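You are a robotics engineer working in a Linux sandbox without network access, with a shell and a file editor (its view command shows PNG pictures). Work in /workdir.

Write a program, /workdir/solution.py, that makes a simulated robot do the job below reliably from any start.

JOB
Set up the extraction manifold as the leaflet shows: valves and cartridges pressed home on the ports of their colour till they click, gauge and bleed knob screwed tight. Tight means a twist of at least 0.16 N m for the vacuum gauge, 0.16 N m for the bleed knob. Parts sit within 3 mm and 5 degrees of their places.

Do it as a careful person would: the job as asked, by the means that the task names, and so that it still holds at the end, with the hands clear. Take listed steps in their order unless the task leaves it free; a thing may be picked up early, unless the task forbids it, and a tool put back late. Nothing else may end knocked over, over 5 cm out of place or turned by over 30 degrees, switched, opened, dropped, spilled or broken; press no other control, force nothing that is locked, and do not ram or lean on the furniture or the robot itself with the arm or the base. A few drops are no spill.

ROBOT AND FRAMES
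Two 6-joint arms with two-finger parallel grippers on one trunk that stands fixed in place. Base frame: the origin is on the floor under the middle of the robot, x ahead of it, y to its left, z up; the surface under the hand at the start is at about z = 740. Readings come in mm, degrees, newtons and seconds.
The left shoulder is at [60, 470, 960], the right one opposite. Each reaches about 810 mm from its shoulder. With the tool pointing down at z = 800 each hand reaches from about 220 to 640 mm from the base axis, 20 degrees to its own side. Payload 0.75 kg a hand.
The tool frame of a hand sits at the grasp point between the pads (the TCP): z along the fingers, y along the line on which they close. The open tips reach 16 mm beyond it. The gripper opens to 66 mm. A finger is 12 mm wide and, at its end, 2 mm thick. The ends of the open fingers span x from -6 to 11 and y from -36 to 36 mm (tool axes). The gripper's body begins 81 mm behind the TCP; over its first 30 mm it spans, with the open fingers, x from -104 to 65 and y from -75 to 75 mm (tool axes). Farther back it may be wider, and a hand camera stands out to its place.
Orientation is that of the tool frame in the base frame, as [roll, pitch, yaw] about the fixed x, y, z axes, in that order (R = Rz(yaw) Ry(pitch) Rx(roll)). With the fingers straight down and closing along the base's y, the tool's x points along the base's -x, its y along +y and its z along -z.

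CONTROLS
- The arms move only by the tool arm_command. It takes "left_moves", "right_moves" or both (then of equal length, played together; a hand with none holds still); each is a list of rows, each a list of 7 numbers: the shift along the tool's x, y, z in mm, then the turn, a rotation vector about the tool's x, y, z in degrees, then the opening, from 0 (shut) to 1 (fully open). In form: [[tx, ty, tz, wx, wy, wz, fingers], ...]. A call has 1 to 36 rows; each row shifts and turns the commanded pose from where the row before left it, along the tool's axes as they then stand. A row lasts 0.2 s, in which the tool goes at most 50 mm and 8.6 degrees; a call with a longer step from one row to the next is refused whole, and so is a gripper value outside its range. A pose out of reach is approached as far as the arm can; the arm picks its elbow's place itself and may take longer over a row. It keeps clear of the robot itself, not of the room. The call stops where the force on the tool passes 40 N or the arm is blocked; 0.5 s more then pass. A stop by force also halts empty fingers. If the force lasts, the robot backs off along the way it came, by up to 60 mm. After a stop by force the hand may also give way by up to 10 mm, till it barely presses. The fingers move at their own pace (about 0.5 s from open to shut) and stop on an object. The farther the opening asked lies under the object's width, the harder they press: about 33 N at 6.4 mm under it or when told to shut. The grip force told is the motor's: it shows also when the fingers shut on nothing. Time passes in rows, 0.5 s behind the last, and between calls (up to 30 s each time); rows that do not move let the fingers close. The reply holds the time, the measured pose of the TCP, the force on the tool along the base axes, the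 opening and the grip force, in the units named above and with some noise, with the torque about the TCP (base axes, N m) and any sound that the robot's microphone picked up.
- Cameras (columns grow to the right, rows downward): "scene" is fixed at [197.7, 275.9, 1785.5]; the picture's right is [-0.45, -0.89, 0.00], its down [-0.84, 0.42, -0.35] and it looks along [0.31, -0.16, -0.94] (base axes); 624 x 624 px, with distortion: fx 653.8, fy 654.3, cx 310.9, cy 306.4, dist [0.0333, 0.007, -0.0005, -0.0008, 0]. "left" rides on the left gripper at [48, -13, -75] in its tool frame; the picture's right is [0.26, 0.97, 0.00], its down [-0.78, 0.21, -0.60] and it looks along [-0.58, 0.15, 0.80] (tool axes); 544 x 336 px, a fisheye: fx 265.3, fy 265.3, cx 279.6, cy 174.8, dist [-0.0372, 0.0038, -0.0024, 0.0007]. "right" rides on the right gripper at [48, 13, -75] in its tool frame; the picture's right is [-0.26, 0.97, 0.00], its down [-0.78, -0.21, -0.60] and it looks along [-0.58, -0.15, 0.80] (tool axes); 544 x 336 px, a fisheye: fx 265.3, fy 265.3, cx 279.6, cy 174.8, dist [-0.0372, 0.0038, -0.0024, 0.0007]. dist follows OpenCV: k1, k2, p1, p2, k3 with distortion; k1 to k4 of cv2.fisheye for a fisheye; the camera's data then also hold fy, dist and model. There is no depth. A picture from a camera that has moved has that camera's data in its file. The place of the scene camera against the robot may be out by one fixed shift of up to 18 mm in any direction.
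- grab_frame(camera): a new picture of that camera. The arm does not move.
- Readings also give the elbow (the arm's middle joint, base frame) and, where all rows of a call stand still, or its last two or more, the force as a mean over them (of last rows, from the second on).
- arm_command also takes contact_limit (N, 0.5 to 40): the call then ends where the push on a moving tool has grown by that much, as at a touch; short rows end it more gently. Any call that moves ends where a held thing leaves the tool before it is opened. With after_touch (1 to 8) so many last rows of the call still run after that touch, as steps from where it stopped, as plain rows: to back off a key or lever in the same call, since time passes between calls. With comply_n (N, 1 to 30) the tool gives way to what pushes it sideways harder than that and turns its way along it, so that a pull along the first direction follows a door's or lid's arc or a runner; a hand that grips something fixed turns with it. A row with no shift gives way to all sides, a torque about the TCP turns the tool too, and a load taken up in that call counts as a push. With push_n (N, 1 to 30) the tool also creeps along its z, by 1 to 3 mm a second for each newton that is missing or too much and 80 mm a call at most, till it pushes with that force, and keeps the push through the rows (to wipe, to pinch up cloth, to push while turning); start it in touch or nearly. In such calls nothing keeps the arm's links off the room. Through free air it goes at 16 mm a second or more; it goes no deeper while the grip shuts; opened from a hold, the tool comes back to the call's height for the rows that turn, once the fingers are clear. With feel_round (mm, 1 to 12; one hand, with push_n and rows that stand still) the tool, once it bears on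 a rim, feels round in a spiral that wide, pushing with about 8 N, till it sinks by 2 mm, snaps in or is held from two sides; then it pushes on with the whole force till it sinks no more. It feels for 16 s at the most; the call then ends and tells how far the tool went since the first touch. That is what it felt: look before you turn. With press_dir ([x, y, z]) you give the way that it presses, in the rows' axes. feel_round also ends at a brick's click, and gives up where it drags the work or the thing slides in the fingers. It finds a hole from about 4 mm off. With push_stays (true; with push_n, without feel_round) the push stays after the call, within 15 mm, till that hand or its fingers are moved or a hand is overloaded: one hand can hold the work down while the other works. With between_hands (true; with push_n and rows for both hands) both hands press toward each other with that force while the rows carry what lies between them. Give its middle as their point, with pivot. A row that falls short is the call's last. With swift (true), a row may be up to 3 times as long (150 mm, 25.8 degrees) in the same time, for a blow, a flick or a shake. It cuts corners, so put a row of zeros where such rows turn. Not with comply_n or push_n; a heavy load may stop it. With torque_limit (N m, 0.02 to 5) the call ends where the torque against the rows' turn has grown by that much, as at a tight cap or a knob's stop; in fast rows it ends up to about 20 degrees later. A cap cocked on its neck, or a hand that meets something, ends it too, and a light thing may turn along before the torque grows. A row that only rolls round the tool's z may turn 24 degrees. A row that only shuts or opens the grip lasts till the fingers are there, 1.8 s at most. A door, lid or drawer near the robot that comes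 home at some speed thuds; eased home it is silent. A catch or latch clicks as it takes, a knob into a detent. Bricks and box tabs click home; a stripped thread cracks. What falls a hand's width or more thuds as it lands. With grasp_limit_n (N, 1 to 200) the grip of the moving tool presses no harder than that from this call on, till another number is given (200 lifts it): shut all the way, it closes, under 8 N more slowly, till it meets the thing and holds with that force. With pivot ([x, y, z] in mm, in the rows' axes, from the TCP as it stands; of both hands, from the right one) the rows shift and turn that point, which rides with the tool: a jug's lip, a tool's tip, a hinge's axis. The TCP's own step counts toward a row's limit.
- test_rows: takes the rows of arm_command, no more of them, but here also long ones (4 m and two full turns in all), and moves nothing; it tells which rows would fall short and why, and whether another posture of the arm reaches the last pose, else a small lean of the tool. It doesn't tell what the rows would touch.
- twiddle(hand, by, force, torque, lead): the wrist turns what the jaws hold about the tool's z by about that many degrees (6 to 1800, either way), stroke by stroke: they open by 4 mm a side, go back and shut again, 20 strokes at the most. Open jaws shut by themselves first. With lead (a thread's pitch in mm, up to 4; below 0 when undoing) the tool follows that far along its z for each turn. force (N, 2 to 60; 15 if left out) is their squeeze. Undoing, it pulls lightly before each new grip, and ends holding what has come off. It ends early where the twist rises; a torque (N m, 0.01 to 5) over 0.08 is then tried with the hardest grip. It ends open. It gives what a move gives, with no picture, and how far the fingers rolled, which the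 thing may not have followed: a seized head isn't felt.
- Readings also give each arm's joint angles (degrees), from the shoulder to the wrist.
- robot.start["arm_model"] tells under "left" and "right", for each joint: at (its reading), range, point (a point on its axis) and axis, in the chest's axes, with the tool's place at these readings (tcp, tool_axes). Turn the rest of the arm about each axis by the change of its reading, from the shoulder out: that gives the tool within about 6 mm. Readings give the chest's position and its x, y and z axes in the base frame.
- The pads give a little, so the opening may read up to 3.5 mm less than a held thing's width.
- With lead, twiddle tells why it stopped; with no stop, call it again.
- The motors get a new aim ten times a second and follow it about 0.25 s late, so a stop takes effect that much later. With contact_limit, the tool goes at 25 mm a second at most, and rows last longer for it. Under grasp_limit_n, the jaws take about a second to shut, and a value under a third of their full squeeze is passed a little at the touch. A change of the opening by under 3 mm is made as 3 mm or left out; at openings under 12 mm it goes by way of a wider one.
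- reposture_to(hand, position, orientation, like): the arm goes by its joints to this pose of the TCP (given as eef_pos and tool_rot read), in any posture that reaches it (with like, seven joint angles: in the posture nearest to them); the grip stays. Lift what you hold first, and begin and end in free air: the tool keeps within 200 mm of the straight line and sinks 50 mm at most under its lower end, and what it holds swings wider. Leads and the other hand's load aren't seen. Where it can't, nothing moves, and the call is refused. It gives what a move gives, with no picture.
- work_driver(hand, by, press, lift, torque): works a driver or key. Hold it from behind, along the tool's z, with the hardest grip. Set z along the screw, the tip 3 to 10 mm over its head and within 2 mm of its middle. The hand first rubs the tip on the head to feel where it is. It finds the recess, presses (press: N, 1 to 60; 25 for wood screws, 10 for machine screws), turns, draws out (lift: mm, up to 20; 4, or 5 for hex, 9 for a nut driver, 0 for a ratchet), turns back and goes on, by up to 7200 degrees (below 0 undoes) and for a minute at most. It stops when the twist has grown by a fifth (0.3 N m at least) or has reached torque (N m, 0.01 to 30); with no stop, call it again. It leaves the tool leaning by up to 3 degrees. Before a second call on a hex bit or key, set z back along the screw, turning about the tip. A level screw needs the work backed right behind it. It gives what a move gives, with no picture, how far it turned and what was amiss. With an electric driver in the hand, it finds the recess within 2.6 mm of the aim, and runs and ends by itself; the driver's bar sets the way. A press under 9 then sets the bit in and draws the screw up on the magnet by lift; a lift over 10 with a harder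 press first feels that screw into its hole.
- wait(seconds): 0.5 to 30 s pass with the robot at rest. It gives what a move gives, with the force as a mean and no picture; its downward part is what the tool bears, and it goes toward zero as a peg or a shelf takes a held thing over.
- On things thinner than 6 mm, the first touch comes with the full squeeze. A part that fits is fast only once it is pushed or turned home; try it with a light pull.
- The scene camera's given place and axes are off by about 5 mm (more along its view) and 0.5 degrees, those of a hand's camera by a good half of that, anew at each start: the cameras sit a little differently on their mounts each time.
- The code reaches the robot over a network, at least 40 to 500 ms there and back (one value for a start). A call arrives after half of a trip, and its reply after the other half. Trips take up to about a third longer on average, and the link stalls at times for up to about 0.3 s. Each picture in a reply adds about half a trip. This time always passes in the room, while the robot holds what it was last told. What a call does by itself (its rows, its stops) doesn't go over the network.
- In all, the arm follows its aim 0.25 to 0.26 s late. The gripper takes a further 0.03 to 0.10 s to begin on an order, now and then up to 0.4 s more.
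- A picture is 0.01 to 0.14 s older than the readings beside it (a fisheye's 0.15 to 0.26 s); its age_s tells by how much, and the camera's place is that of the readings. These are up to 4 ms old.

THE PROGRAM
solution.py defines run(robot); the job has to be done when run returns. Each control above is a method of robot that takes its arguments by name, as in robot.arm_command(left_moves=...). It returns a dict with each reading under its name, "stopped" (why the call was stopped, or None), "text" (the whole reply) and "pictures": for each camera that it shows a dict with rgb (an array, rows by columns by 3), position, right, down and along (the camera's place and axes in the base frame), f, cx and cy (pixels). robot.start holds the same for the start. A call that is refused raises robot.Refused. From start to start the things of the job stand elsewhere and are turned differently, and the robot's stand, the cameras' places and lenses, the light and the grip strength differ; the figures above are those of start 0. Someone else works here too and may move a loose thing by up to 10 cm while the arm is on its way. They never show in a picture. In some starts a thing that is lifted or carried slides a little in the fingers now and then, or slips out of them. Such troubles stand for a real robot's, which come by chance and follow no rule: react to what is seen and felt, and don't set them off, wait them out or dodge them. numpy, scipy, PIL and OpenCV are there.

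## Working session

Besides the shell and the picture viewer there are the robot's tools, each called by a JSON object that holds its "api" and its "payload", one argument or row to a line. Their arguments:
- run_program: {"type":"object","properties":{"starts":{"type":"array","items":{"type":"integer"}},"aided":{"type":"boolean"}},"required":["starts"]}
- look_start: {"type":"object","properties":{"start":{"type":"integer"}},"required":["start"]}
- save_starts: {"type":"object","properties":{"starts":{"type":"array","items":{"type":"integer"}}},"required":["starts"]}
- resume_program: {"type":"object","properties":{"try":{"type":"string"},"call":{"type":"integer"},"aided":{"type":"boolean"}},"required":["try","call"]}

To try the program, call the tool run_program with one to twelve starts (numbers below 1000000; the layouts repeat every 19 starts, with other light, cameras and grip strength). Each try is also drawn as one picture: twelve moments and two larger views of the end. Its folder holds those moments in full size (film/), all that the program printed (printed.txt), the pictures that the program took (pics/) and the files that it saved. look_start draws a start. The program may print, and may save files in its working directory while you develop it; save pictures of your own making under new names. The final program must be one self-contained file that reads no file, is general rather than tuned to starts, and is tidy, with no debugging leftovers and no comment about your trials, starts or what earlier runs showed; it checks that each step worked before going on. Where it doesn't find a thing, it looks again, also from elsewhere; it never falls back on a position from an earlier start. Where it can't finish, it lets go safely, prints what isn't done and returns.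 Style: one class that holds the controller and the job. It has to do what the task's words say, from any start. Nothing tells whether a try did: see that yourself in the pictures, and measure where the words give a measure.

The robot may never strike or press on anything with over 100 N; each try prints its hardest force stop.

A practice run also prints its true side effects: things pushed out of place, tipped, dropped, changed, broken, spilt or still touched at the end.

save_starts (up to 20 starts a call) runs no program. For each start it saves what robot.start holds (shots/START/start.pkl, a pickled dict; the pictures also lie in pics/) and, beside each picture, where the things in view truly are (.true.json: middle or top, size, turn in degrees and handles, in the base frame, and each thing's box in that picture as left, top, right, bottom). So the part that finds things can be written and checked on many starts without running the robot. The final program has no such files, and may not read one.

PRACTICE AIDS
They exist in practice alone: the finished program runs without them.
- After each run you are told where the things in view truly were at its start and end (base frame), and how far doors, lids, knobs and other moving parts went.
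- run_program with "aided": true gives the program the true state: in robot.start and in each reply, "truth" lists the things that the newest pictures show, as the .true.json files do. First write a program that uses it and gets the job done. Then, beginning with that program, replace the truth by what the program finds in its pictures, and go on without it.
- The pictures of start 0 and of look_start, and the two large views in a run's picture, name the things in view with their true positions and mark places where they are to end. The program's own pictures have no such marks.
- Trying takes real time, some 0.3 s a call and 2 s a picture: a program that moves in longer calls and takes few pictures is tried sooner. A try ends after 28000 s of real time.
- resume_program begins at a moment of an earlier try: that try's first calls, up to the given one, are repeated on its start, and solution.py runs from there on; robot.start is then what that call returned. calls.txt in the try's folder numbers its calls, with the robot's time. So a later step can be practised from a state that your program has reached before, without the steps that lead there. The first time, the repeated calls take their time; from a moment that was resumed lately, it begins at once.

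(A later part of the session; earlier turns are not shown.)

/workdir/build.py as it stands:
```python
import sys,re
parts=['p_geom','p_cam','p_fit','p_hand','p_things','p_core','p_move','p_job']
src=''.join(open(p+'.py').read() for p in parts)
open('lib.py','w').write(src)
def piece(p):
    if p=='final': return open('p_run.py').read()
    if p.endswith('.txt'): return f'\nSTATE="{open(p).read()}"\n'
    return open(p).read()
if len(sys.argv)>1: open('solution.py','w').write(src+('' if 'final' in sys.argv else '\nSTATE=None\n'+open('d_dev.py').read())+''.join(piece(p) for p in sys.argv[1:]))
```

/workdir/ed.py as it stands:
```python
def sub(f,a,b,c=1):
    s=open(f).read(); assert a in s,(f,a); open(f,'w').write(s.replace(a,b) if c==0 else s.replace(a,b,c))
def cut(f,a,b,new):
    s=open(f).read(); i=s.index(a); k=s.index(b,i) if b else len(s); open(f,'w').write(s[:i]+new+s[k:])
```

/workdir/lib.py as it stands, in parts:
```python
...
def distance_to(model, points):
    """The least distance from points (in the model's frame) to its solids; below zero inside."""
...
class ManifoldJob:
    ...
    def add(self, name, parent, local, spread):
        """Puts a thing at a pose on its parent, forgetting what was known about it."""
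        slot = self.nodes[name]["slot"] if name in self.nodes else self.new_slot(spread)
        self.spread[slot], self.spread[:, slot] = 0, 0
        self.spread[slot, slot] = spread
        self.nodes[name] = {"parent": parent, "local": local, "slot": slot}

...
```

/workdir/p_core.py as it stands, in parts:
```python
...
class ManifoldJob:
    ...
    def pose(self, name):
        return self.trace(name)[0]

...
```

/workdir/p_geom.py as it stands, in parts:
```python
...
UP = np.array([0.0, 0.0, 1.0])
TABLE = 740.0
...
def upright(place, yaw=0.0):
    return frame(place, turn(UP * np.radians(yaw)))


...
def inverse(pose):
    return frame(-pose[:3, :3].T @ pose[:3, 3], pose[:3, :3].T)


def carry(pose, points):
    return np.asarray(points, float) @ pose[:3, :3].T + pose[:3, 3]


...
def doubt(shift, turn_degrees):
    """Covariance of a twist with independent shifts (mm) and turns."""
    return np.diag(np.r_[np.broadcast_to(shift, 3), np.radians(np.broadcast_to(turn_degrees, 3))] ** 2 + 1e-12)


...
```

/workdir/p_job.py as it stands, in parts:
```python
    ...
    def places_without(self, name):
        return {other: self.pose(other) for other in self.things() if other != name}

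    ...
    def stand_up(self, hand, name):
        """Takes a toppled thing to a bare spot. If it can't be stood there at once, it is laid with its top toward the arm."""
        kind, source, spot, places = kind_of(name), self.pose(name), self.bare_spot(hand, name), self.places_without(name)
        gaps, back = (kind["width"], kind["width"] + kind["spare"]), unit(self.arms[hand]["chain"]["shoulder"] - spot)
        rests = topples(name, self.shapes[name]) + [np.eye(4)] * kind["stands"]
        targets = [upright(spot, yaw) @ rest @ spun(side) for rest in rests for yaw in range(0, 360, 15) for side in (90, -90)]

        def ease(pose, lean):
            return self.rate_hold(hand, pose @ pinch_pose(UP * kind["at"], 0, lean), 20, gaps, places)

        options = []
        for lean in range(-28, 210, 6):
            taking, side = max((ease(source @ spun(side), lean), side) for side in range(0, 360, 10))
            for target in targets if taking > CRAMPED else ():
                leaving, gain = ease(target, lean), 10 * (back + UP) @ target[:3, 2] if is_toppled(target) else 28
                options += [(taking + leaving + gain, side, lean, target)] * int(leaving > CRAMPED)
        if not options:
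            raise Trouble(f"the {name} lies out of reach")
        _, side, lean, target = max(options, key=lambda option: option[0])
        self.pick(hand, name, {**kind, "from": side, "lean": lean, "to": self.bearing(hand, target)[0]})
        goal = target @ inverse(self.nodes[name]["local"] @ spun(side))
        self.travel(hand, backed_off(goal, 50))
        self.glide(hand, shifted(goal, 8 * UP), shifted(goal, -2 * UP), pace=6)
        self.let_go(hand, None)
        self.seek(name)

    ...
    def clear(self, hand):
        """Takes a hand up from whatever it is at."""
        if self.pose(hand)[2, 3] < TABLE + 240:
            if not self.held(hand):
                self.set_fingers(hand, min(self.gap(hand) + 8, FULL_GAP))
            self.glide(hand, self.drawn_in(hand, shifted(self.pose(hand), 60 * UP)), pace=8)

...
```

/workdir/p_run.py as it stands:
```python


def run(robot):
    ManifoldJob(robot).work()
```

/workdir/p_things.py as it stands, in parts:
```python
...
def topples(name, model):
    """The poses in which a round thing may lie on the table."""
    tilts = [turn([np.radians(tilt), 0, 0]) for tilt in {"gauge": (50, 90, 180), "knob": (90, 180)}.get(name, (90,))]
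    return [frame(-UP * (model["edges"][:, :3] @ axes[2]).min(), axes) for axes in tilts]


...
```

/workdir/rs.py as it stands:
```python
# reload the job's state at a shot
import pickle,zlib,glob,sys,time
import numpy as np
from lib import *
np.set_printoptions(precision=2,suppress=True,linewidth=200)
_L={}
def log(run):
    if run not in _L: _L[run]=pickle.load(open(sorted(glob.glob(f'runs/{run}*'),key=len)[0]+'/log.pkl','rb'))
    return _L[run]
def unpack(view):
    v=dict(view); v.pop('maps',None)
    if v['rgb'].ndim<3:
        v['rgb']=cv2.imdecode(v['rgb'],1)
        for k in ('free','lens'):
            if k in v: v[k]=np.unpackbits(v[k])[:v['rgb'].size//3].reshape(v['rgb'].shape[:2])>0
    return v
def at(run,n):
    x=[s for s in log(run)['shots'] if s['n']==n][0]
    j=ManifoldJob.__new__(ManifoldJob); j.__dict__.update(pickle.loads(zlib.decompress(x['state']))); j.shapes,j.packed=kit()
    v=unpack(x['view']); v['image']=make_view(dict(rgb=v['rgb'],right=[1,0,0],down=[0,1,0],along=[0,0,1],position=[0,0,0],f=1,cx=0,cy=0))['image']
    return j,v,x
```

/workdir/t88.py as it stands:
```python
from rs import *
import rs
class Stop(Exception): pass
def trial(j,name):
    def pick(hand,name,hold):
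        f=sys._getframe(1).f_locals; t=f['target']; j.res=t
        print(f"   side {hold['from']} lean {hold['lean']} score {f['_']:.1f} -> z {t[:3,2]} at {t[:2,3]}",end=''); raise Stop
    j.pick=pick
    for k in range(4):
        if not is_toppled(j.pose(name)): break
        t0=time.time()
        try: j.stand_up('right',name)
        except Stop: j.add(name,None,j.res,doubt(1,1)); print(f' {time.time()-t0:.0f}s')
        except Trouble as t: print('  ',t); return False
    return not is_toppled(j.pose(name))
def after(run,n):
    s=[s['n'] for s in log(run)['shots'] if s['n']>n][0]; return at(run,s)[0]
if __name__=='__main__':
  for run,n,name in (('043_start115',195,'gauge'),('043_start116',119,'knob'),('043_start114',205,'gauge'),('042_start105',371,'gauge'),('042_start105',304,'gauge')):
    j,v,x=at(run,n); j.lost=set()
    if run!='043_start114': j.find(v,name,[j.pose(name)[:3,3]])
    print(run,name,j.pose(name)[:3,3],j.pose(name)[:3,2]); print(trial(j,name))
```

View /workdir/v/a.png

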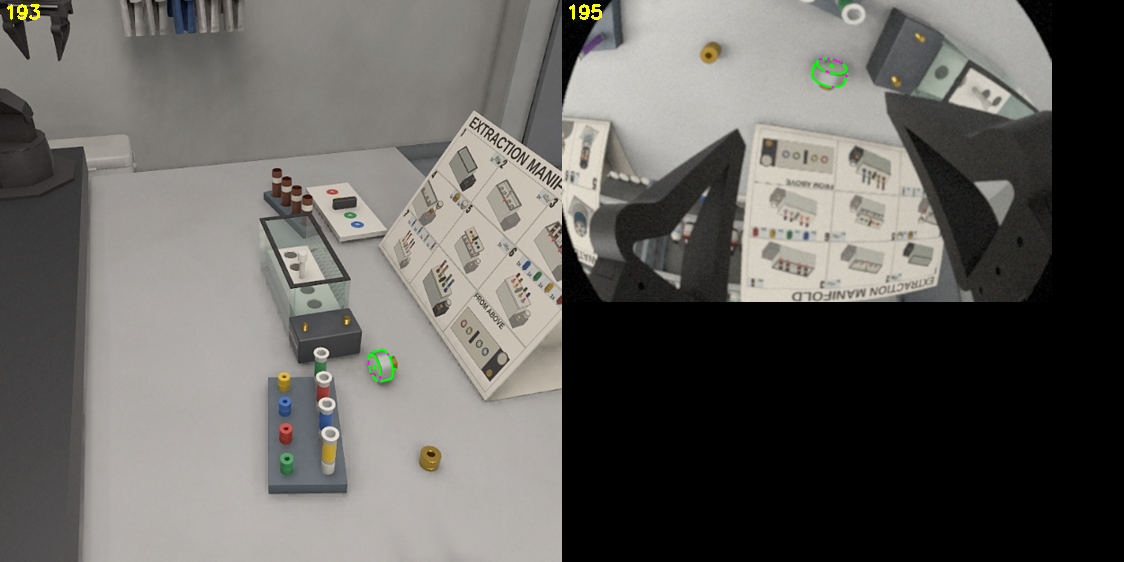

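```bash
cd /workdir && python3 - <<'E'
from ed import *
sub('p_job.py','for lean in range(-28, 210, 6):','for lean in range(-180, 180, 6):')
E
python3 build.py; python3 t88.py; cat > t90.py <<'E'
from t88 import *
from multiprocessing import Pool
def f(i):
    rng=np.random.default_rng(i); run=['043_start115','043_start116','043_start114','043_start117'][i%4]
    j=after(run,90); rs._L.clear(); name=['gauge','knob'][i//4%2]
    while 1:
        q=np.array([rng.uniform(520,720),rng.uniform(-360,-100),TABLE])
        if min(distance_to(j.shapes[o],carry(inverse(P),[q+10*UP])) for o,P in j.places_without(name).items())>38: break
    R=topples(name,j.shapes[name]); k=rng.integers(len(R)); j.add(name,None,upright(q,rng.uniform(0,360))@R[k],doubt(1,1))
    import io,contextlib; s=io.StringIO(); z=j.pose(name)[:3,2]
    with contextlib.redirect_stdout(s): ok=trial(j,name)
    return f"{name} {q[:2].round()} {z} {ok} {s.getvalue().count('->')} "+' '.join(l.split()[3]+'/'+l.split()[5] for l in s.getvalue().split('\n') if '->' in l)
with Pool(2) as p:
    for o in p.imap(f,range(32)): print(o)
E
python3 t90.py
```

```text
043_start115 gauge [ 621.65 -140.72  761.95] [-1.   -0.09  0.  ]
   side 80 lean -78 score 19.3 -> z [-0.87 -0.5   0.  ] at [ 620. -180.] 1s
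   side 340 lean -42 score 29.9 -> z [0. 0. 1.] at [ 620. -180.] 2s
True
043_start116 knob [ 647.68 -325.88  752.53] [-0.97  0.22  0.  ]
   side 90 lean -42 score 35.2 -> z [0. 0. 1.] at [ 620. -300.] 2s
True
043_start114 gauge [ 572.92 -433.63  773.  ] [ 0. -0. -1.]
   side 300 lean -126 score 13.0 -> z [ 0. -1.  0.] at [ 380. -100.] 6s
   side 10 lean -36 score 39.7 -> z [0. 0. 1.] at [ 380. -100.] 6s
True
042_start105 gauge [ 687.94 -285.08  773.01] [-0.   -0.01 -1.  ]
   side 260 lean -126 score 3.0 -> z [ 0.5  -0.87  0.  ] at [ 620. -300.] 2s
   side 200 lean 60 score 35.7 -> z [0. 0. 1.] at [ 620. -300.] 6s
True
042_start105 gauge [ 674.65 -145.82  747.55] [-0.68 -0.35  0.65]
   side 90 lean -12 score 39.2 -> z [0. 0. 1.] at [ 620. -300.] 3s
True
gauge [ 528. -356.] [-0.4  -0.65  0.64] True 1 18/39.4
gauge [ 582. -250.] [0.41 0.64 0.64] True 1 54/40.9
gauge [ 640. -171.] [ 0. -0. -1.] True 2 -126/5.3 -36/39.7
gauge [ 680. -209.] [0.31 0.7  0.64] True 2 102/16.0 54/33.9
knob [ 709. -227.] [ 0. -0. -1.] True 2 -126/-4.5 54/19.2
knob [ 681. -150.] [0.97 0.22 0.  ] True 3 132/-8.8 -84/14.8 -42/21.8
knob [ 717. -195.] [0.88 0.48 0.  ] False 0 
knob [ 645. -127.] [ 0. -0. -1.] False 4 -144/-24.0 138/-3.1 -84/14.9 -84/20.9
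gauge [ 584. -155.] [0.63 0.77 0.  ] True 2 108/15.7 60/38.4
gauge [ 641. -158.] [-0.51 -0.86  0.  ] True 1 -36/38.8
gauge [ 658. -141.] [-0.2  -0.74  0.64] True 1 6/38.0
gauge [ 546. -230.] [ 0.18 -0.98  0.  ] True 1 54/38.3
knob [ 558. -313.] [ 0. -0. -1.] True 2 138/-2.8 54/15.0
knob [ 693. -138.] [1.   0.07 0.  ] True 3 144/-7.6 -90/13.8 -42/21.8
knob [ 686. -266.] [-0.77 -0.64  0.  ] True 1 -36/36.3
knob [ 659. -148.] [ 0.28 -0.96  0.  ] False 0 
gauge [ 633. -248.] [ 0.  0. -1.] True 3 138/1.5 -84/15.3 -42/37.2
gauge [ 632. -264.] [0.5  0.58 0.64] True 1 60/38.0
gauge [ 576. -338.] [-0.  0. -1.] True 2 -126/12.8 -36/39.7
gauge [ 575. -344.] [-0.98  0.2   0.  ] True 2 -78/20.2 -42/34.7
knob [ 576. -240.] [-0.  0. -1.] True 2 138/-3.0 54/15.0
knob [ 676. -202.] [ 0.53 -0.85  0.  ] True 2 -90/-0.6 -42/21.8
knob [ 593. -308.] [-0.  0. -1.] True 2 -126/3.6 -36/35.6
knob [ 651. -138.] [ 0.98 -0.2   0.  ] True 2 114/-10.1 54/19.1
gauge [ 586. -255.] [-0.  0. -1.] True 3 138/1.8 -84/15.3 -42/37.2
gauge [ 552. -360.] [0.56 0.52 0.64] True 1 42/41.2
gauge [ 683. -217.] [ 0. -0. -1.] True 2 -126/12.6 -36/39.7
gauge [ 660. -278.] [ 0.  0. -1.] True 3 138/0.6 102/13.1 54/33.9
knob [ 673. -352.] [0.88 0.48 0.  ] True 2 120/3.9 54/19.2
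knob [ 624. -291.] [ 0. -0. -1.] True 3 138/-3.3 -84/14.8 -42/21.8
knob [ 677. -134.] [ 0.64 -0.77  0.  ] False 0 
knob [ 701. -342.] [ 0.  0. -1.] False 4 -126/-4.7 -84/14.9 -84/20.9 -84/20.9
```

```bash
cd /workdir && wc -l p_*.py && cat build.py && cat p_run.py
```

```text
   90 p_cam.py
  253 p_core.py
  222 p_fit.py
  149 p_geom.py
   93 p_hand.py
  525 p_job.py
  211 p_move.py
    4 p_run.py
  138 p_things.py
 1685 total
import sys,re
parts=['p_geom','p_cam','p_fit','p_hand','p_things','p_core','p_move','p_job']
src=''.join(open(p+'.py').read() for p in parts)
open('lib.py','w').write(src)
def piece(p):
    if p=='final': return open('p_run.py').read()
    if p.endswith('.txt'): return f'\nSTATE="{open(p).read()}"\n'
    return open(p).read()
if len(sys.argv)>1: open('solution.py','w').write(src+('' if 'final' in sys.argv else '\nSTATE=None\n'+open('d_dev.py').read())+''.join(piece(p) for p in sys.argv[1:]))


def run(robot):
    ManifoldJob(robot).work()
```

```bash
cd /workdir && cat p_job.py
```

```text
    # ------------------------------------------------------------ finding things

    def survey(self):
        for hand in HANDS:
            self.park(hand)
            for opening in (FULL_GAP, 30):
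                self.set_fingers(hand, opening)
                self.sight_fingers(hand)
        view = self.snap("scene")
        self.first_scene = view["image"]
        for name in [name for name, hand in OWNERS.items() if not self.find(view, name, work_area(hand))]:
            self.seek(name)

    def seek(self, name):
        """Looks for a missing thing round its last place and then all over, with the scene camera and with a hand's."""
        hand = OWNERS.get(name) or ("left" if self.pose(name)[1, 3] > 0 else "right")
        for spots in ([self.pose(name)[:3, 3]] if name in self.nodes else [], work_area(hand)):
            for other in HANDS:
                self.park(other)
            if spots and self.find(self.snap("scene"), name, spots):
                if name in SLABS:
                    return
                spots = [self.pose(name)[:3, 3]]  # which way up a small thing is shows only from near by
            for spot, side in itertools.product(spots, (0, 35, -35) if len(spots) == 1 else (0,)):
                heading = self.bearing(hand, frame(spot))[0] + side
                self.travel(hand, tool_pose(carry(upright(spot, heading), (-120, 0, 210)), heading, 15), opening=FULL_GAP)
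                if self.find(self.snap(hand), name, [spot]):
                    return
        raise Trouble(f"the {name} was not found")

    def look(self, hand, *names):
        """Measures things in a new picture of a hand's camera, the held one first. Gives those that were seen."""
        view, held, seen = self.snap(hand), self.held(hand), []
        if held:
            self.loosen(held, self.slip(held, 0.1, 0.15))
            if self.measure(view, held, leeway=self.slip(held, 2.0, 4.0)):
                seen.append(held)
        return seen + [name for name in names if self.measure(view, name, leeway=2 * PLAY)]

    def expect(self, hand, *names):
        """Looks, and objects unless one of the things is where it should be."""
        if not set(names) & set(self.look(hand, *names)):
            self.lost.add(names[0])
            raise Trouble(f"the {names[0]} is not where it was")

    # ------------------------------------------------------------ planning a hold

    def places_without(self, name):
        return {other: self.pose(other) for other in self.things() if other != name}

    def room(self, goal, gaps, places):
        """The least distance from the hand, at each of its gaps, to the table and to the things at these places."""
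        points = hand_points(gaps)
        distances = [carry(goal, points)[:, 2].min() - TABLE]
        for name, pose in places.items():
            if np.linalg.norm((pose - goal)[:3, 3]) < 330:
                to_thing, model = inverse(pose) @ goal, self.shapes[name]
                distances += [distance_to(model, carry(to_thing, points)), distance_to(HOUSING, carry(inverse(to_thing), tips_of(model)))]
        return min(distances)

    def rate_hold(self, hand, goal, lift, gaps, places):
        """How good a pose is for a hold: by the room round the hand, and by how easily the arm takes it up."""
        stretch = max(self.stretch(hand, goal), self.stretch(hand, shifted(goal, UP * lift)))
        bend = min(self.bend(hand, backed_off(goal, height)) for height in (0, 60, 120))
        askew, leeway = abs(self.bearing(hand, goal)[1]), np.degrees(self.slopes(hand, goal)[0]) - LOWEST
        if stretch > REACH or bend < 11 or askew > 135 or leeway < -1 or goal[2, 2] > -0.4:
            return -100.0
        room = self.room(goal, gaps, places)
        strain = 0.02 * askew + 0.08 * max(stretch - EASY_REACH, 0) + 0.25 * max(22 - bend, 0) + 1.5 * max(5 - leeway, 0)
        return min(room, 7) - 2 * max(1 - room, 0) - strain

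    def plan(self, hand, name, mouth, depth):
        """Picks the hold with most room and least lean for taking a thing into a socket; a shallower one where it is cramped."""
        kind, source, target = kind_of(name), self.pose(name), shifted(mouth, -depth * UP)
        places = self.places_without(name)
        swing = (-WRING, 0, WRING) if self.is_plugged(name) else (0,)
        options = []
        for higher in range(0, kind["higher"] + 1, 5):
            hold = {**kind, "at": kind["at"] + higher, "spare": kind["spare"] - 0.3 * higher}
            gaps = hold["width"], hold["width"] + hold["spare"]
            for lean in range(kind["lean"], 62, 4):
                @functools.cache
                def taking(heading):
                    failed = any(abs(wrap(heading - barred)) < 12 for barred in self.barred.get(name, ()))
                    return min(self.rate_hold(hand, source @ pinch_pose(UP * hold["at"], heading - yaw_of(source) + more, lean),
                                              0 if more else 20, gaps, places) for more in swing) - 12 * failed

                @functools.cache
                def leaving(heading):
                    return self.rate_hold(hand, pinch_pose(carry(target, UP * hold["at"]), heading, lean),
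                                          depth + hold["hover"], gaps, places)

                if name == "lid":
                    pairs = [(yaw_of(source) + side, yaw_of(target) + side) for side in (90, -90)]
                elif name == "rack":
                    pairs = [(heading + wrap(yaw_of(source) - yaw_of(target), 180), heading) for heading in range(-70, 71, 5)]
                else:
                    ahead = range(-85, 86, 5)
                    pairs = [(max(range(-180, 180, 5) if is_toppled(source) else ahead, key=taking), max(ahead, key=leaving))]
                options += [{**hold, "lean": lean, "from": first - yaw_of(source), "to": second, "ease": taking(first),
                             "score": taking(first) + leaving(second) - 0.08 * lean - 0.3 * higher} for first, second in pairs]
            best = max(options, key=lambda option: option["score"])
            if best["ease"] > 2:
                break
        if best["score"] < -25:
            raise Trouble(f"the {name} is out of reach")
        return best

    def arc(self, hand, name):
        """The lean and the two headings between which the hand has room to turn a thing on its stud."""
        kind, places = kind_of(name), self.places_without(name)
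        point = carry(self.pose("tank"), (*STUDS[name][:2], BLOCK_TOP + kind["at"]))
        options = []
        for lean in range(20, 45, 4):
            for first in range(0, 90, 5):
                last = first
                while last < first + 95 and self.has_room(hand, point, last, lean, kind["width"] + 7, places):
                    last += 5
                options.append((last - first - 0.3 * lean, lean, first, last - 5))
        return max(options)[1:]

    def has_room(self, hand, point, heading, lean, gap, places):
        goal = pinch_pose(point, heading, lean)
        return self.stretch(hand, goal) < EASY_REACH + 15 and self.bend(hand, goal) > 15 and self.room(goal, (gap,), places) > 2.5

    # ------------------------------------------------------------ picking up and putting down

    def is_plugged(self, name):
        return self.marks(name)[0] == "lid" and name != "lid"

    def marks(self, name):
        """What to measure in order to know where a thing is."""
        parent = self.nodes[name]["parent"]
        if parent in ("stand", "tray"):
            return [parent]
        if parent == "lid" or parent and "valve" in parent:
            return ["lid", name]
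        return [name] if parent is None or name == "lid" else ["tank", name]

    def pick(self, hand, name, hold):
        """Takes a thing and notes where it would be put back: on a parent, at a pose, with marks to measure."""
        marks, plugged = self.marks(name), self.is_plugged(name)

        def goal():
            return self.pose(name) @ pinch_pose(UP * hold["at"], hold["from"], hold["lean"])

        above = carry(self.pose(name), tips_of(self.shapes[name]))[:, 2].max() - carry(goal(), PINCH)[2] + 14
        self.travel(hand, backed_off(goal(), above + 70), opening=FULL_GAP)
        self.expect(hand, *marks)
        self.glide(hand, self.drawn_in(hand, backed_off(goal(), above + 25)), pace=15)
        self.expect(hand, *marks)
        self.glide(hand, self.drawn_in(hand, backed_off(goal(), above), REACH + 8), pace=15, opening=hold["width"] + hold["spare"])
        self.expect(hand, *marks)
        self.glide(hand, goal(), pace=8)
        self.look(hand, *marks)
        if np.linalg.norm(self.settle(hand, goal(), within=1.0, tries=3)) > 7:
            self.barred.setdefault(name, []).append(hold["from"] + yaw_of(self.pose(name)))
            raise Trouble(f"the hand does not get to the {name}")
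        self.trim(hand, goal(), within=0.6, tries=4)
        self.set_fingers(hand, 0, grasp_limit_n=200)
        if abs(self.gap(hand) - hold["width"] + 1.2) > 3:
            self.lost.add(marks[0])
            raise Trouble(f"the {name} is not in the fingers")
        mouth = shifted(self.pose(name), UP * hold["entry"])
        self.holds[hand] = {**hold, "home": (self.nodes[name]["parent"], self.nodes[name]["local"], marks)}
        self.hand_to(name, hand, doubt([0.5, 0.5, 0.3], [0.5, 0.5, 1.5]))
        self.look(hand)
        if plugged:
            self.wring_out(hand, mouth)
        self.rise(hand, 20)
        self.look(hand)

    def wring_out(self, hand, mouth):
        """Draws a part out of a port by turning it to and fro; a plain pull would lift the lid."""
        start, angle = self.pose(hand), 0
        for attempt in range(4):
            poses = []
            for turn_to in (WRING, -WRING, WRING, -WRING, 0):
                poses += [twisted(start, np.r_[0, 0, 7 + attempt, 0, 0, np.radians(between)], mouth[:3, 3])
                          for between in np.linspace(angle, turn_to, 2 + abs(turn_to - angle) // 7)[1:]]
                angle = turn_to
            self.follow(hand, poses)
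            self.loosen("lid", PLAY)
            if self.pose(self.held(hand))[2, 3] > mouth[2, 3] + 2 and self.measure(self.snap(hand), "lid", 0.72):
                return
        raise Trouble(f"the {self.held(hand)} does not come out of its port")

    def fetch(self, hand, name, base, mouth, depth):
        """Takes a thing in hand, so held that it can go that deep into a socket of a base thing."""
        if self.held(hand) != name:
            self.park(OTHER[hand])
            for _ in range(4 if kind_of(name)["stands"] else 1):
                if is_toppled(self.pose(name)):
                    self.stand_up(hand, name)
            hold = self.plan(hand, name, self.pose(base) @ frame(mouth), depth)
            if base == "tank":
                self.rehearse(hand, hold, mouth)
            self.pick(hand, name, hold)

    def bare_spot(self, hand, name):
        """The place on a hand's side of the table that is farthest from the other things."""
        def room(spot):
            return min(distance_to(self.shapes[other], carry(inverse(pose), [spot])) for other, pose in self.places_without(name).items())

        return max((np.array([x, SIDE[hand] * y, TABLE]) for x in range(380, 630, 40) for y in range(100, 340, 40)), key=room)

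    def stand_up(self, hand, name):
        """Takes a toppled thing to a bare spot. If it can't be stood there at once, it is laid with its top toward the arm."""
        kind, source, spot, places = kind_of(name), self.pose(name), self.bare_spot(hand, name), self.places_without(name)
        gaps, back = (kind["width"], kind["width"] + kind["spare"]), unit(self.arms[hand]["chain"]["shoulder"] - spot)
        rests = topples(name, self.shapes[name]) + [np.eye(4)] * kind["stands"]
        targets = [upright(spot, yaw) @ rest @ spun(side) for rest in rests for yaw in range(0, 360, 15) for side in (90, -90)]

        def ease(pose, lean):
            return self.rate_hold(hand, pose @ pinch_pose(UP * kind["at"], 0, lean), 20, gaps, places)

        options = []
        for lean in range(-180, 180, 6):
            taking, side = max((ease(source @ spun(side), lean), side) for side in range(0, 360, 10))
            for target in targets if taking > CRAMPED else ():
                leaving, gain = ease(target, lean), 10 * (back + UP) @ target[:3, 2] if is_toppled(target) else 28
                options += [(taking + leaving + gain, side, lean, target)] * int(leaving > CRAMPED)
        if not options:
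            raise Trouble(f"the {name} lies out of reach")
        _, side, lean, target = max(options, key=lambda option: option[0])
        self.pick(hand, name, {**kind, "from": side, "lean": lean, "to": self.bearing(hand, target)[0]})
        goal = target @ inverse(self.nodes[name]["local"] @ spun(side))
        self.travel(hand, backed_off(goal, 50))
        self.glide(hand, shifted(goal, 8 * UP), shifted(goal, -2 * UP), pace=6)
        self.let_go(hand, None)
        self.seek(name)

    def rehearse(self, hand, hold, mouth):
        """Measures the tank with the empty hand from where the held thing will hide it."""
        for back, rise in ((70, 40), (35, 0), (0, 0)):
            point = carry(self.pose("tank"), mouth) + UP * (hold["at"] + hold["hover"] + rise)
            goal = pinch_pose(point, hold["to"], hold["lean"])
            self.travel(hand, shifted(goal, -back * unit(goal[:3, 2] * [1, 1, 0])), opening=FULL_GAP)
            (self.expect if rise else self.look)(hand, "tank")

    def goal_for(self, hand, base, at):
        """The tool's pose at which the held thing is at a place on a base; a round thing is turned to suit the hold."""
        name, target = self.held(hand), self.pose(base) @ frame(at)
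        back = inverse(self.nodes[name]["local"])
        off = self.holds[hand]["to"] - heading_of(target @ back)
        return target @ spun({"lid": 0, "rack": 180 * np.rint(off / 180)}.get(name, off)) @ back

    def place_on(self, name, base):
        return carry(inverse(self.pose(base)), self.pose(name)[:3, 3])

    def set_in(self, hand, base, mouth, marks):
        """Brings the held thing over a socket and sinks it in lightly, as deep as it needs to be guided."""
        name, hold = self.held(hand), self.holds[hand]

        def goal(height, aside=(0, 0, 0)):
            return shifted(self.goal_for(hand, base, mouth), UP * height + aside)

        def height():
            return self.place_on(name, base)[2] - mouth[2]

        clear = max(TABLE + RIM + 12 - carry(self.pose(base), mouth)[2], 0) if "rack" in marks else 0
        self.travel(hand, backed_off(goal(hold["hover"] + clear), 60))
        self.look(hand, *marks)
        for hover in sorted({hold["hover"] + clear, hold["hover"]}, reverse=True):
            self.glide(hand, self.drawn_in(hand, goal(hover), REACH + 8), pace=12)
            self.look(hand, *marks)
        for ahead, across in ((0, 0), (-1, 0), (1, 0), (0, 1), (0, -1), (-2, 0), (2, 0), (-3, 0), (3, 0)):
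            aside = carry(spun(hold["to"]), (1.2 * ahead, 1.2 * across, 0))
            self.glide(hand, goal(5, aside), pace=4)
            self.look(hand, *marks)
            foot = self.nodes[name]["local"][:3, 3]
            self.creep(hand, foot, carry(goal(2, aside), foot) - carry(self.pose(hand), foot))
            self.trim(hand, goal(2, aside), foot, within=0.45)
            for _ in range(5):
                before = height()
                by = (carry(goal(0, aside), foot) - carry(self.pose(hand), foot)) * (0.7 if before > 0 else 0.3)
                self.creep(hand, foot, np.append(by[:2], -2.5 if before > 0.5 else -4.0))
                if height() < -hold["entry"] or before - height() < 0.4 and before < 1.5:
                    break
            for push in range(3, hold["push"] + 1, 2):
                if height() > -hold["entry"]:
                    self.press(hand, self.goal_for(hand, base, self.place_on(name, base) - 0.5 * UP), push)
            self.look(hand, *marks)
            if height() < -0.75 * hold["entry"] and np.linalg.norm((self.place_on(name, base) - mouth)[:2]) < 6:
                return
        raise Trouble(f"the {name} does not go into its place")

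    def lower(self, hand, base, seat):
        """Lets the held thing down its guide until it rests on its seat."""
        name = self.held(hand)
        for height in (40, 12, 3, -3):
            if self.place_on(name, base)[2] > seat[2] + height + 2:
                aim = np.append(self.place_on(name, base)[:2] + np.array(seat[:2]), 2 * seat[2] + 2 * height) / 2
                self.glide(hand, self.goal_for(hand, base, aim), pace=6)

    def let_go(self, hand, base):
        name, hold = self.held(hand), self.holds[hand]
        self.press(hand, self.pose(hand), 0)
        self.hand_to(name, base, doubt(0.8, 1.5))
        self.loosen("lid" if self.is_plugged(name) else base or name, PLAY)
        self.set_fingers(hand, hold["width"] + hold["spare"])
        self.withdraw(hand, slant=self.is_plugged(name))

    def withdraw(self, hand, slant=False):
        start = self.pose(hand)
        self.glide(hand, self.drawn_in(hand, shifted(start, -55 * start[:3, 2] if slant else 45 * UP)), pace=8)
        self.glide(hand, self.drawn_in(hand, backed_off(start, 100)), opening=FULL_GAP)

    def put_back(self, hand):
        """Returns the held thing to where it was taken from; if that fails, the next call finds it a bare spot."""
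        name, hold = self.held(hand), self.holds[hand]
        base, local, marks = hold["home"]
        self.add("home", base, upright(local[:3, 3], yaw_of(local)), doubt(0.1, 0.1))
        hold["to"] = hold["from"] + yaw_of(self.pose("home"))
        if base:
            hold["home"] = None, upright(self.bare_spot(hand, name), yaw_of(self.pose("home"))), []
            self.set_in(hand, "home", UP * GUIDES.get(base, TIP), [mark for mark in marks if mark != name])
        else:
            self.travel(hand, backed_off(self.goal_for(hand, "home", (0, 0, 0)), 70))
        self.lower(hand, "home", np.zeros(3))
        self.let_go(hand, base)

    def spot(self, hand, name, marks, fall=0.0):
        """Measures a thing that was put down, from other sides too if it is not seen at once. It may have stuck in its fall."""
        heading = heading_of(self.pose(hand))
        for side in (0, 25, -25):
            if side:
                top = carry(self.pose(name), UP * height_of(self.shapes[name]))
                self.travel(hand, backed_off(pinch_pose(top, heading + side, 28), 100))
            view = self.snap(hand)
            for mark in marks:
                self.measure(view, mark, leeway=2 * PLAY)
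            if self.measure(view, name, 0.55, leeway=doubt([2.0, 2.0, max(2.0, fall / 2)], 2.0)):
                return True
        return False

    def check(self, hand, name, base, seat, marks):
        """Objects unless a thing that was let go over its seat is seen to stand upright on it."""
        local = self.nodes[name]["local"]
        self.add(name, base, upright(seat, 180 * np.rint(yaw_of(local) / 180)), doubt([1.2, 1.2, 0.3], [0.5, 0.5, 0.8]))
        if not self.spot(hand, name, marks, local[2, 3] - seat[2]):
            self.unsure.append(f"the {name} could not be seen in its place")
        local = self.nodes[name]["local"]
        miss = local[:3, 3] - seat
        if np.linalg.norm(miss[:2]) > 5 or miss[2] > 3 or np.linalg.norm(local[:2, 2]) > np.radians(6):
            raise Trouble(f"the {name} does not sit right")

    # ------------------------------------------------------------ the leaflet's steps

    def put(self, name, base, seat, depth):
        """Stands a thing on a seat that lies so deep in its guide."""
        hand, mouth, marks = "left", seat + depth * UP, ["tank", base][:1 + (base != "tank")]
        self.fetch(hand, name, base, mouth, depth)
        self.set_in(hand, base, mouth, marks)
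        self.lower(hand, base, seat)
        self.let_go(hand, base)
        self.check(hand, name, base, seat, marks)

    def screw(self, name):
        """Sets the knob or gauge on its stud and turns it, stroke by stroke, till it stands against the slipping pads."""
        hand, kind, mouth = "right", kind_of(name), np.append(STUDS[name][:2], THREAD_TOP)
        if self.nodes[name]["parent"] != "tank":
            self.fetch(hand, name, "tank", mouth, kind["entry"])
            self.set_in(hand, "tank", mouth, ["tank"])
            self.press(hand, self.pose(hand), 0)
            self.hand_to(name, "tank", doubt([0.5, 0.5, 1.5], 1.0))
        lean, last, first = self.arc(hand, name)
        gap, origin = kind["width"] + 7, self.pose(name)[:3, 3]

        def at(heading):
            """Aims a little toward where the stud was at first, so that the strokes don't walk the tank away."""
            place = self.pose(name)[:3, 3]
            return pinch_pose(place + ((origin - place) * [0.5, 0.5, 0]).clip(-2, 2) + UP * kind["at"], heading, lean)

        def sweep(a, b):
            return [at(heading) for heading in np.linspace(a, b, 2 + int(abs(b - a) / 7.4))[1:]]

        def stroke(squeeze, span):
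            """Goes back open and turns forward. Gives the twist that the arm feels at the end."""
            back = sweep(heading_of(self.pose(hand)), last + span)
            stopped = self.follow(hand, [gap, *back, None, 0, *sweep(last + span, last)], relax=False, grasp_limit_n=squeeze)
            return [] if stopped else [self.now[hand + "_wrist_torque"][2]]

        def height():
            self.loosen("tank", doubt([0.4, 0.4, 0], [0, 0, 0.25]))
            self.loosen(name, doubt([0.1, 0.1, 0.8], 0.2))
            if not any(name in self.look(hand, "tank", name) for _ in range(2)):
                self.clear(hand)
                if not self.spot(hand, name, ["tank"]):
                    self.lose(name)
                raise Trouble(f"the {name} is not seen on its stud")
            return self.place_on(name, "tank")[2] - THREAD_FOOT

        self.set_fingers(hand, gap)
        if np.linalg.norm(carry(self.pose(hand), PINCH) - carry(at(last), PINCH)) > 30:
            self.travel(hand, backed_off(at(last), 70))
            self.expect(hand, "tank")
            self.glide(hand, at(last), pace=8)
        self.follow(hand, sweep(heading_of(self.pose(hand)), first))
        left, running = height(), []
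        for _ in range(int(950 / (first - last))):
            before = left
            running += sum((stroke(12, first - last) for _ in range(4)), [])
            left = height()
            print(name, round(left, 1), np.round(running[-4:], 2).tolist(), self.true(name))
            if before < 1.2:
                break
        if left > 2.5:
            raise Trouble(f"the {name} does not run down its thread")
        twists = []
        for count in range(1, 25):
            twists += stroke(SQUEEZE[name], min(first - last, 40))
            if len(twists) > 2 and np.median(twists[-3:]) - np.median(running[:10]) > TIGHT:
                break
            if count % 4 == 0:
                height()
        else:
            self.unsure.append(f"the {name} could not be felt to be tight")
        print(name, "firm", np.round(twists - np.median(running[:10]), 2).tolist(), self.true(name))
        self.set_fingers(hand, gap)
        self.loosen("tank", PLAY)
        self.withdraw(hand)
        self.look(hand, "tank")

    def plug(self, name):
        """Presses a valve or cartridge home; one that the right hand can't take there, it leaves in the blue port for the left."""
        colour, part = name.split()

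        def socket(colour):
            return ("lid", np.array([PORTS[colour], 0, LID_TOP])) if part == "valve" else (colour + " valve", VALVE_TOP * UP)

        hand = "left" if PORTS[colour] < 0 else "right"
        if hand == "left" and self.held(hand) != name and not self.is_plugged(name):
            base, mouth = socket("blue")
            self.fetch("right", name, base, mouth, TIP)
            self.set_in("right", base, mouth, ["lid"])
            self.let_go("right", base)
            self.spot("right", name, ["lid"])
        base, mouth = socket(colour)
        self.fetch(hand, name, base, mouth, TIP)
        clicks = self.clicks
        self.set_in(hand, base, mouth, ["lid"])
        for _ in range(2):
            foot, aside = self.place_on(name, base), np.zeros(3)
            for push in range(11, 38, 3):
                if self.clicks > clicks:
                    break
                goal = self.goal_for(hand, base, (*foot[:2], self.place_on(name, base)[2] - 1))
                self.press(hand, goal, push, aside)
                aside = (aside + 0.6 * (carry(goal, PINCH) - carry(self.pose(hand), PINCH)) * [1, 1, 0]).clip(-2, 2)
                print("push", push, self.now[hand + "_contact_force"], self.place_on(name, base) - mouth, aside)
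            self.press(hand, self.pose(hand), 0)
            self.look(hand, "lid")
            if self.clicks > clicks:
                self.trim(hand, self.goal_for(hand, base, mouth - TIP * UP), within=0.8, tries=3)  # the click may leave it leaning
                self.let_go(hand, base)
                self.add(name, base, frame(mouth - TIP * UP), doubt(0.2, 0.3))
                return
            self.glide(hand, self.goal_for(hand, base, (*mouth[:2], self.place_on(name, base)[2] + 2)), pace=4)
        self.let_go(hand, base)
        self.spot(hand, name, ["lid"])
        raise Trouble(f"the {name} did not click")

    def steps(self):
        """What the leaflet asks for, in its order: a description and how to do it."""
        steps = [("rack into the tank", self.put, "rack", "tank", FLOOR * UP, RIM - FLOOR)]
        for number, x in enumerate(sorted(PORTS.values(), reverse=True)):
            steps.append((f"vial {number + 1} into the rack", self.put_vial, f"vial {number + 1}", x))
        steps += [(f"{name} screwed tight", self.screw, name) for name in ("knob", "gauge")]
        steps.append(("lid onto the tank", self.put, "lid", "tank", (RIM - LID_LIP) * UP, LID_LIP))
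        return steps + [(f"{colour} {part} pressed home", self.plug, f"{colour} {part}")
                        for part in ("valve", "cartridge") for colour in ("yellow", "red", "green", "blue")]

    def put_vial(self, name, x):
        along = np.sign((inverse(self.pose("tank")) @ self.pose("rack"))[0, 0])
        self.put(name, "rack", np.array([x * along, 0, HOLE_FLOOR]), RACK_TOP - 1.5 - HOLE_FLOOR)

    def clear(self, hand):
        """Takes a hand up from whatever it is at."""
        if self.pose(hand)[2, 3] < TABLE + 240:
            if not self.held(hand):
                self.set_fingers(hand, min(self.gap(hand) + 8, FULL_GAP))
            self.glide(hand, self.drawn_in(hand, shifted(self.pose(hand), 60 * UP)), pace=8)

    def recover(self, afresh):
        """After trouble: takes the hands clear, looks for what is missing, and for a fresh start puts back what they hold."""
        for hand in HANDS:
            self.clear(hand)
        for name in sorted(self.lost):
            self.seek(name)
            self.lost.remove(name)
        for hand in HANDS:
            if afresh and self.held(hand):
                self.put_back(hand)

    def attempt(self, action, *arguments):
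        """Does a step, with several tries. Tells whether it worked."""
        for count in range(TRIES):
            try:
                if count:
                    self.recover(afresh=count % 2 == 0)
                action(*arguments)
                return True
            except (Trouble, self.robot.Refused) as trouble:
                print(f"Trouble: {trouble}.")
        return False

    def leave(self):
        """Puts back what is still held and takes the hands away."""
        self.lost.clear()
        for hand in HANDS:
            self.clear(hand)
            if self.held(hand):
                self.put_back(hand)
            self.park(hand)

    def work(self):
        steps = [("finding the parts", self.survey), *self.steps()]
        while steps and self.attempt(*steps[0][1:]):
            print(f"Done: {steps.pop(0)[0]}.")
        self.attempt(self.leave)
        for remark in self.unsure:
            print(f"Not confirmed: {remark}.")
        print("Not done: " + "; ".join(step[0] for step in steps) + "." if steps else "The manifold is set up.")
```

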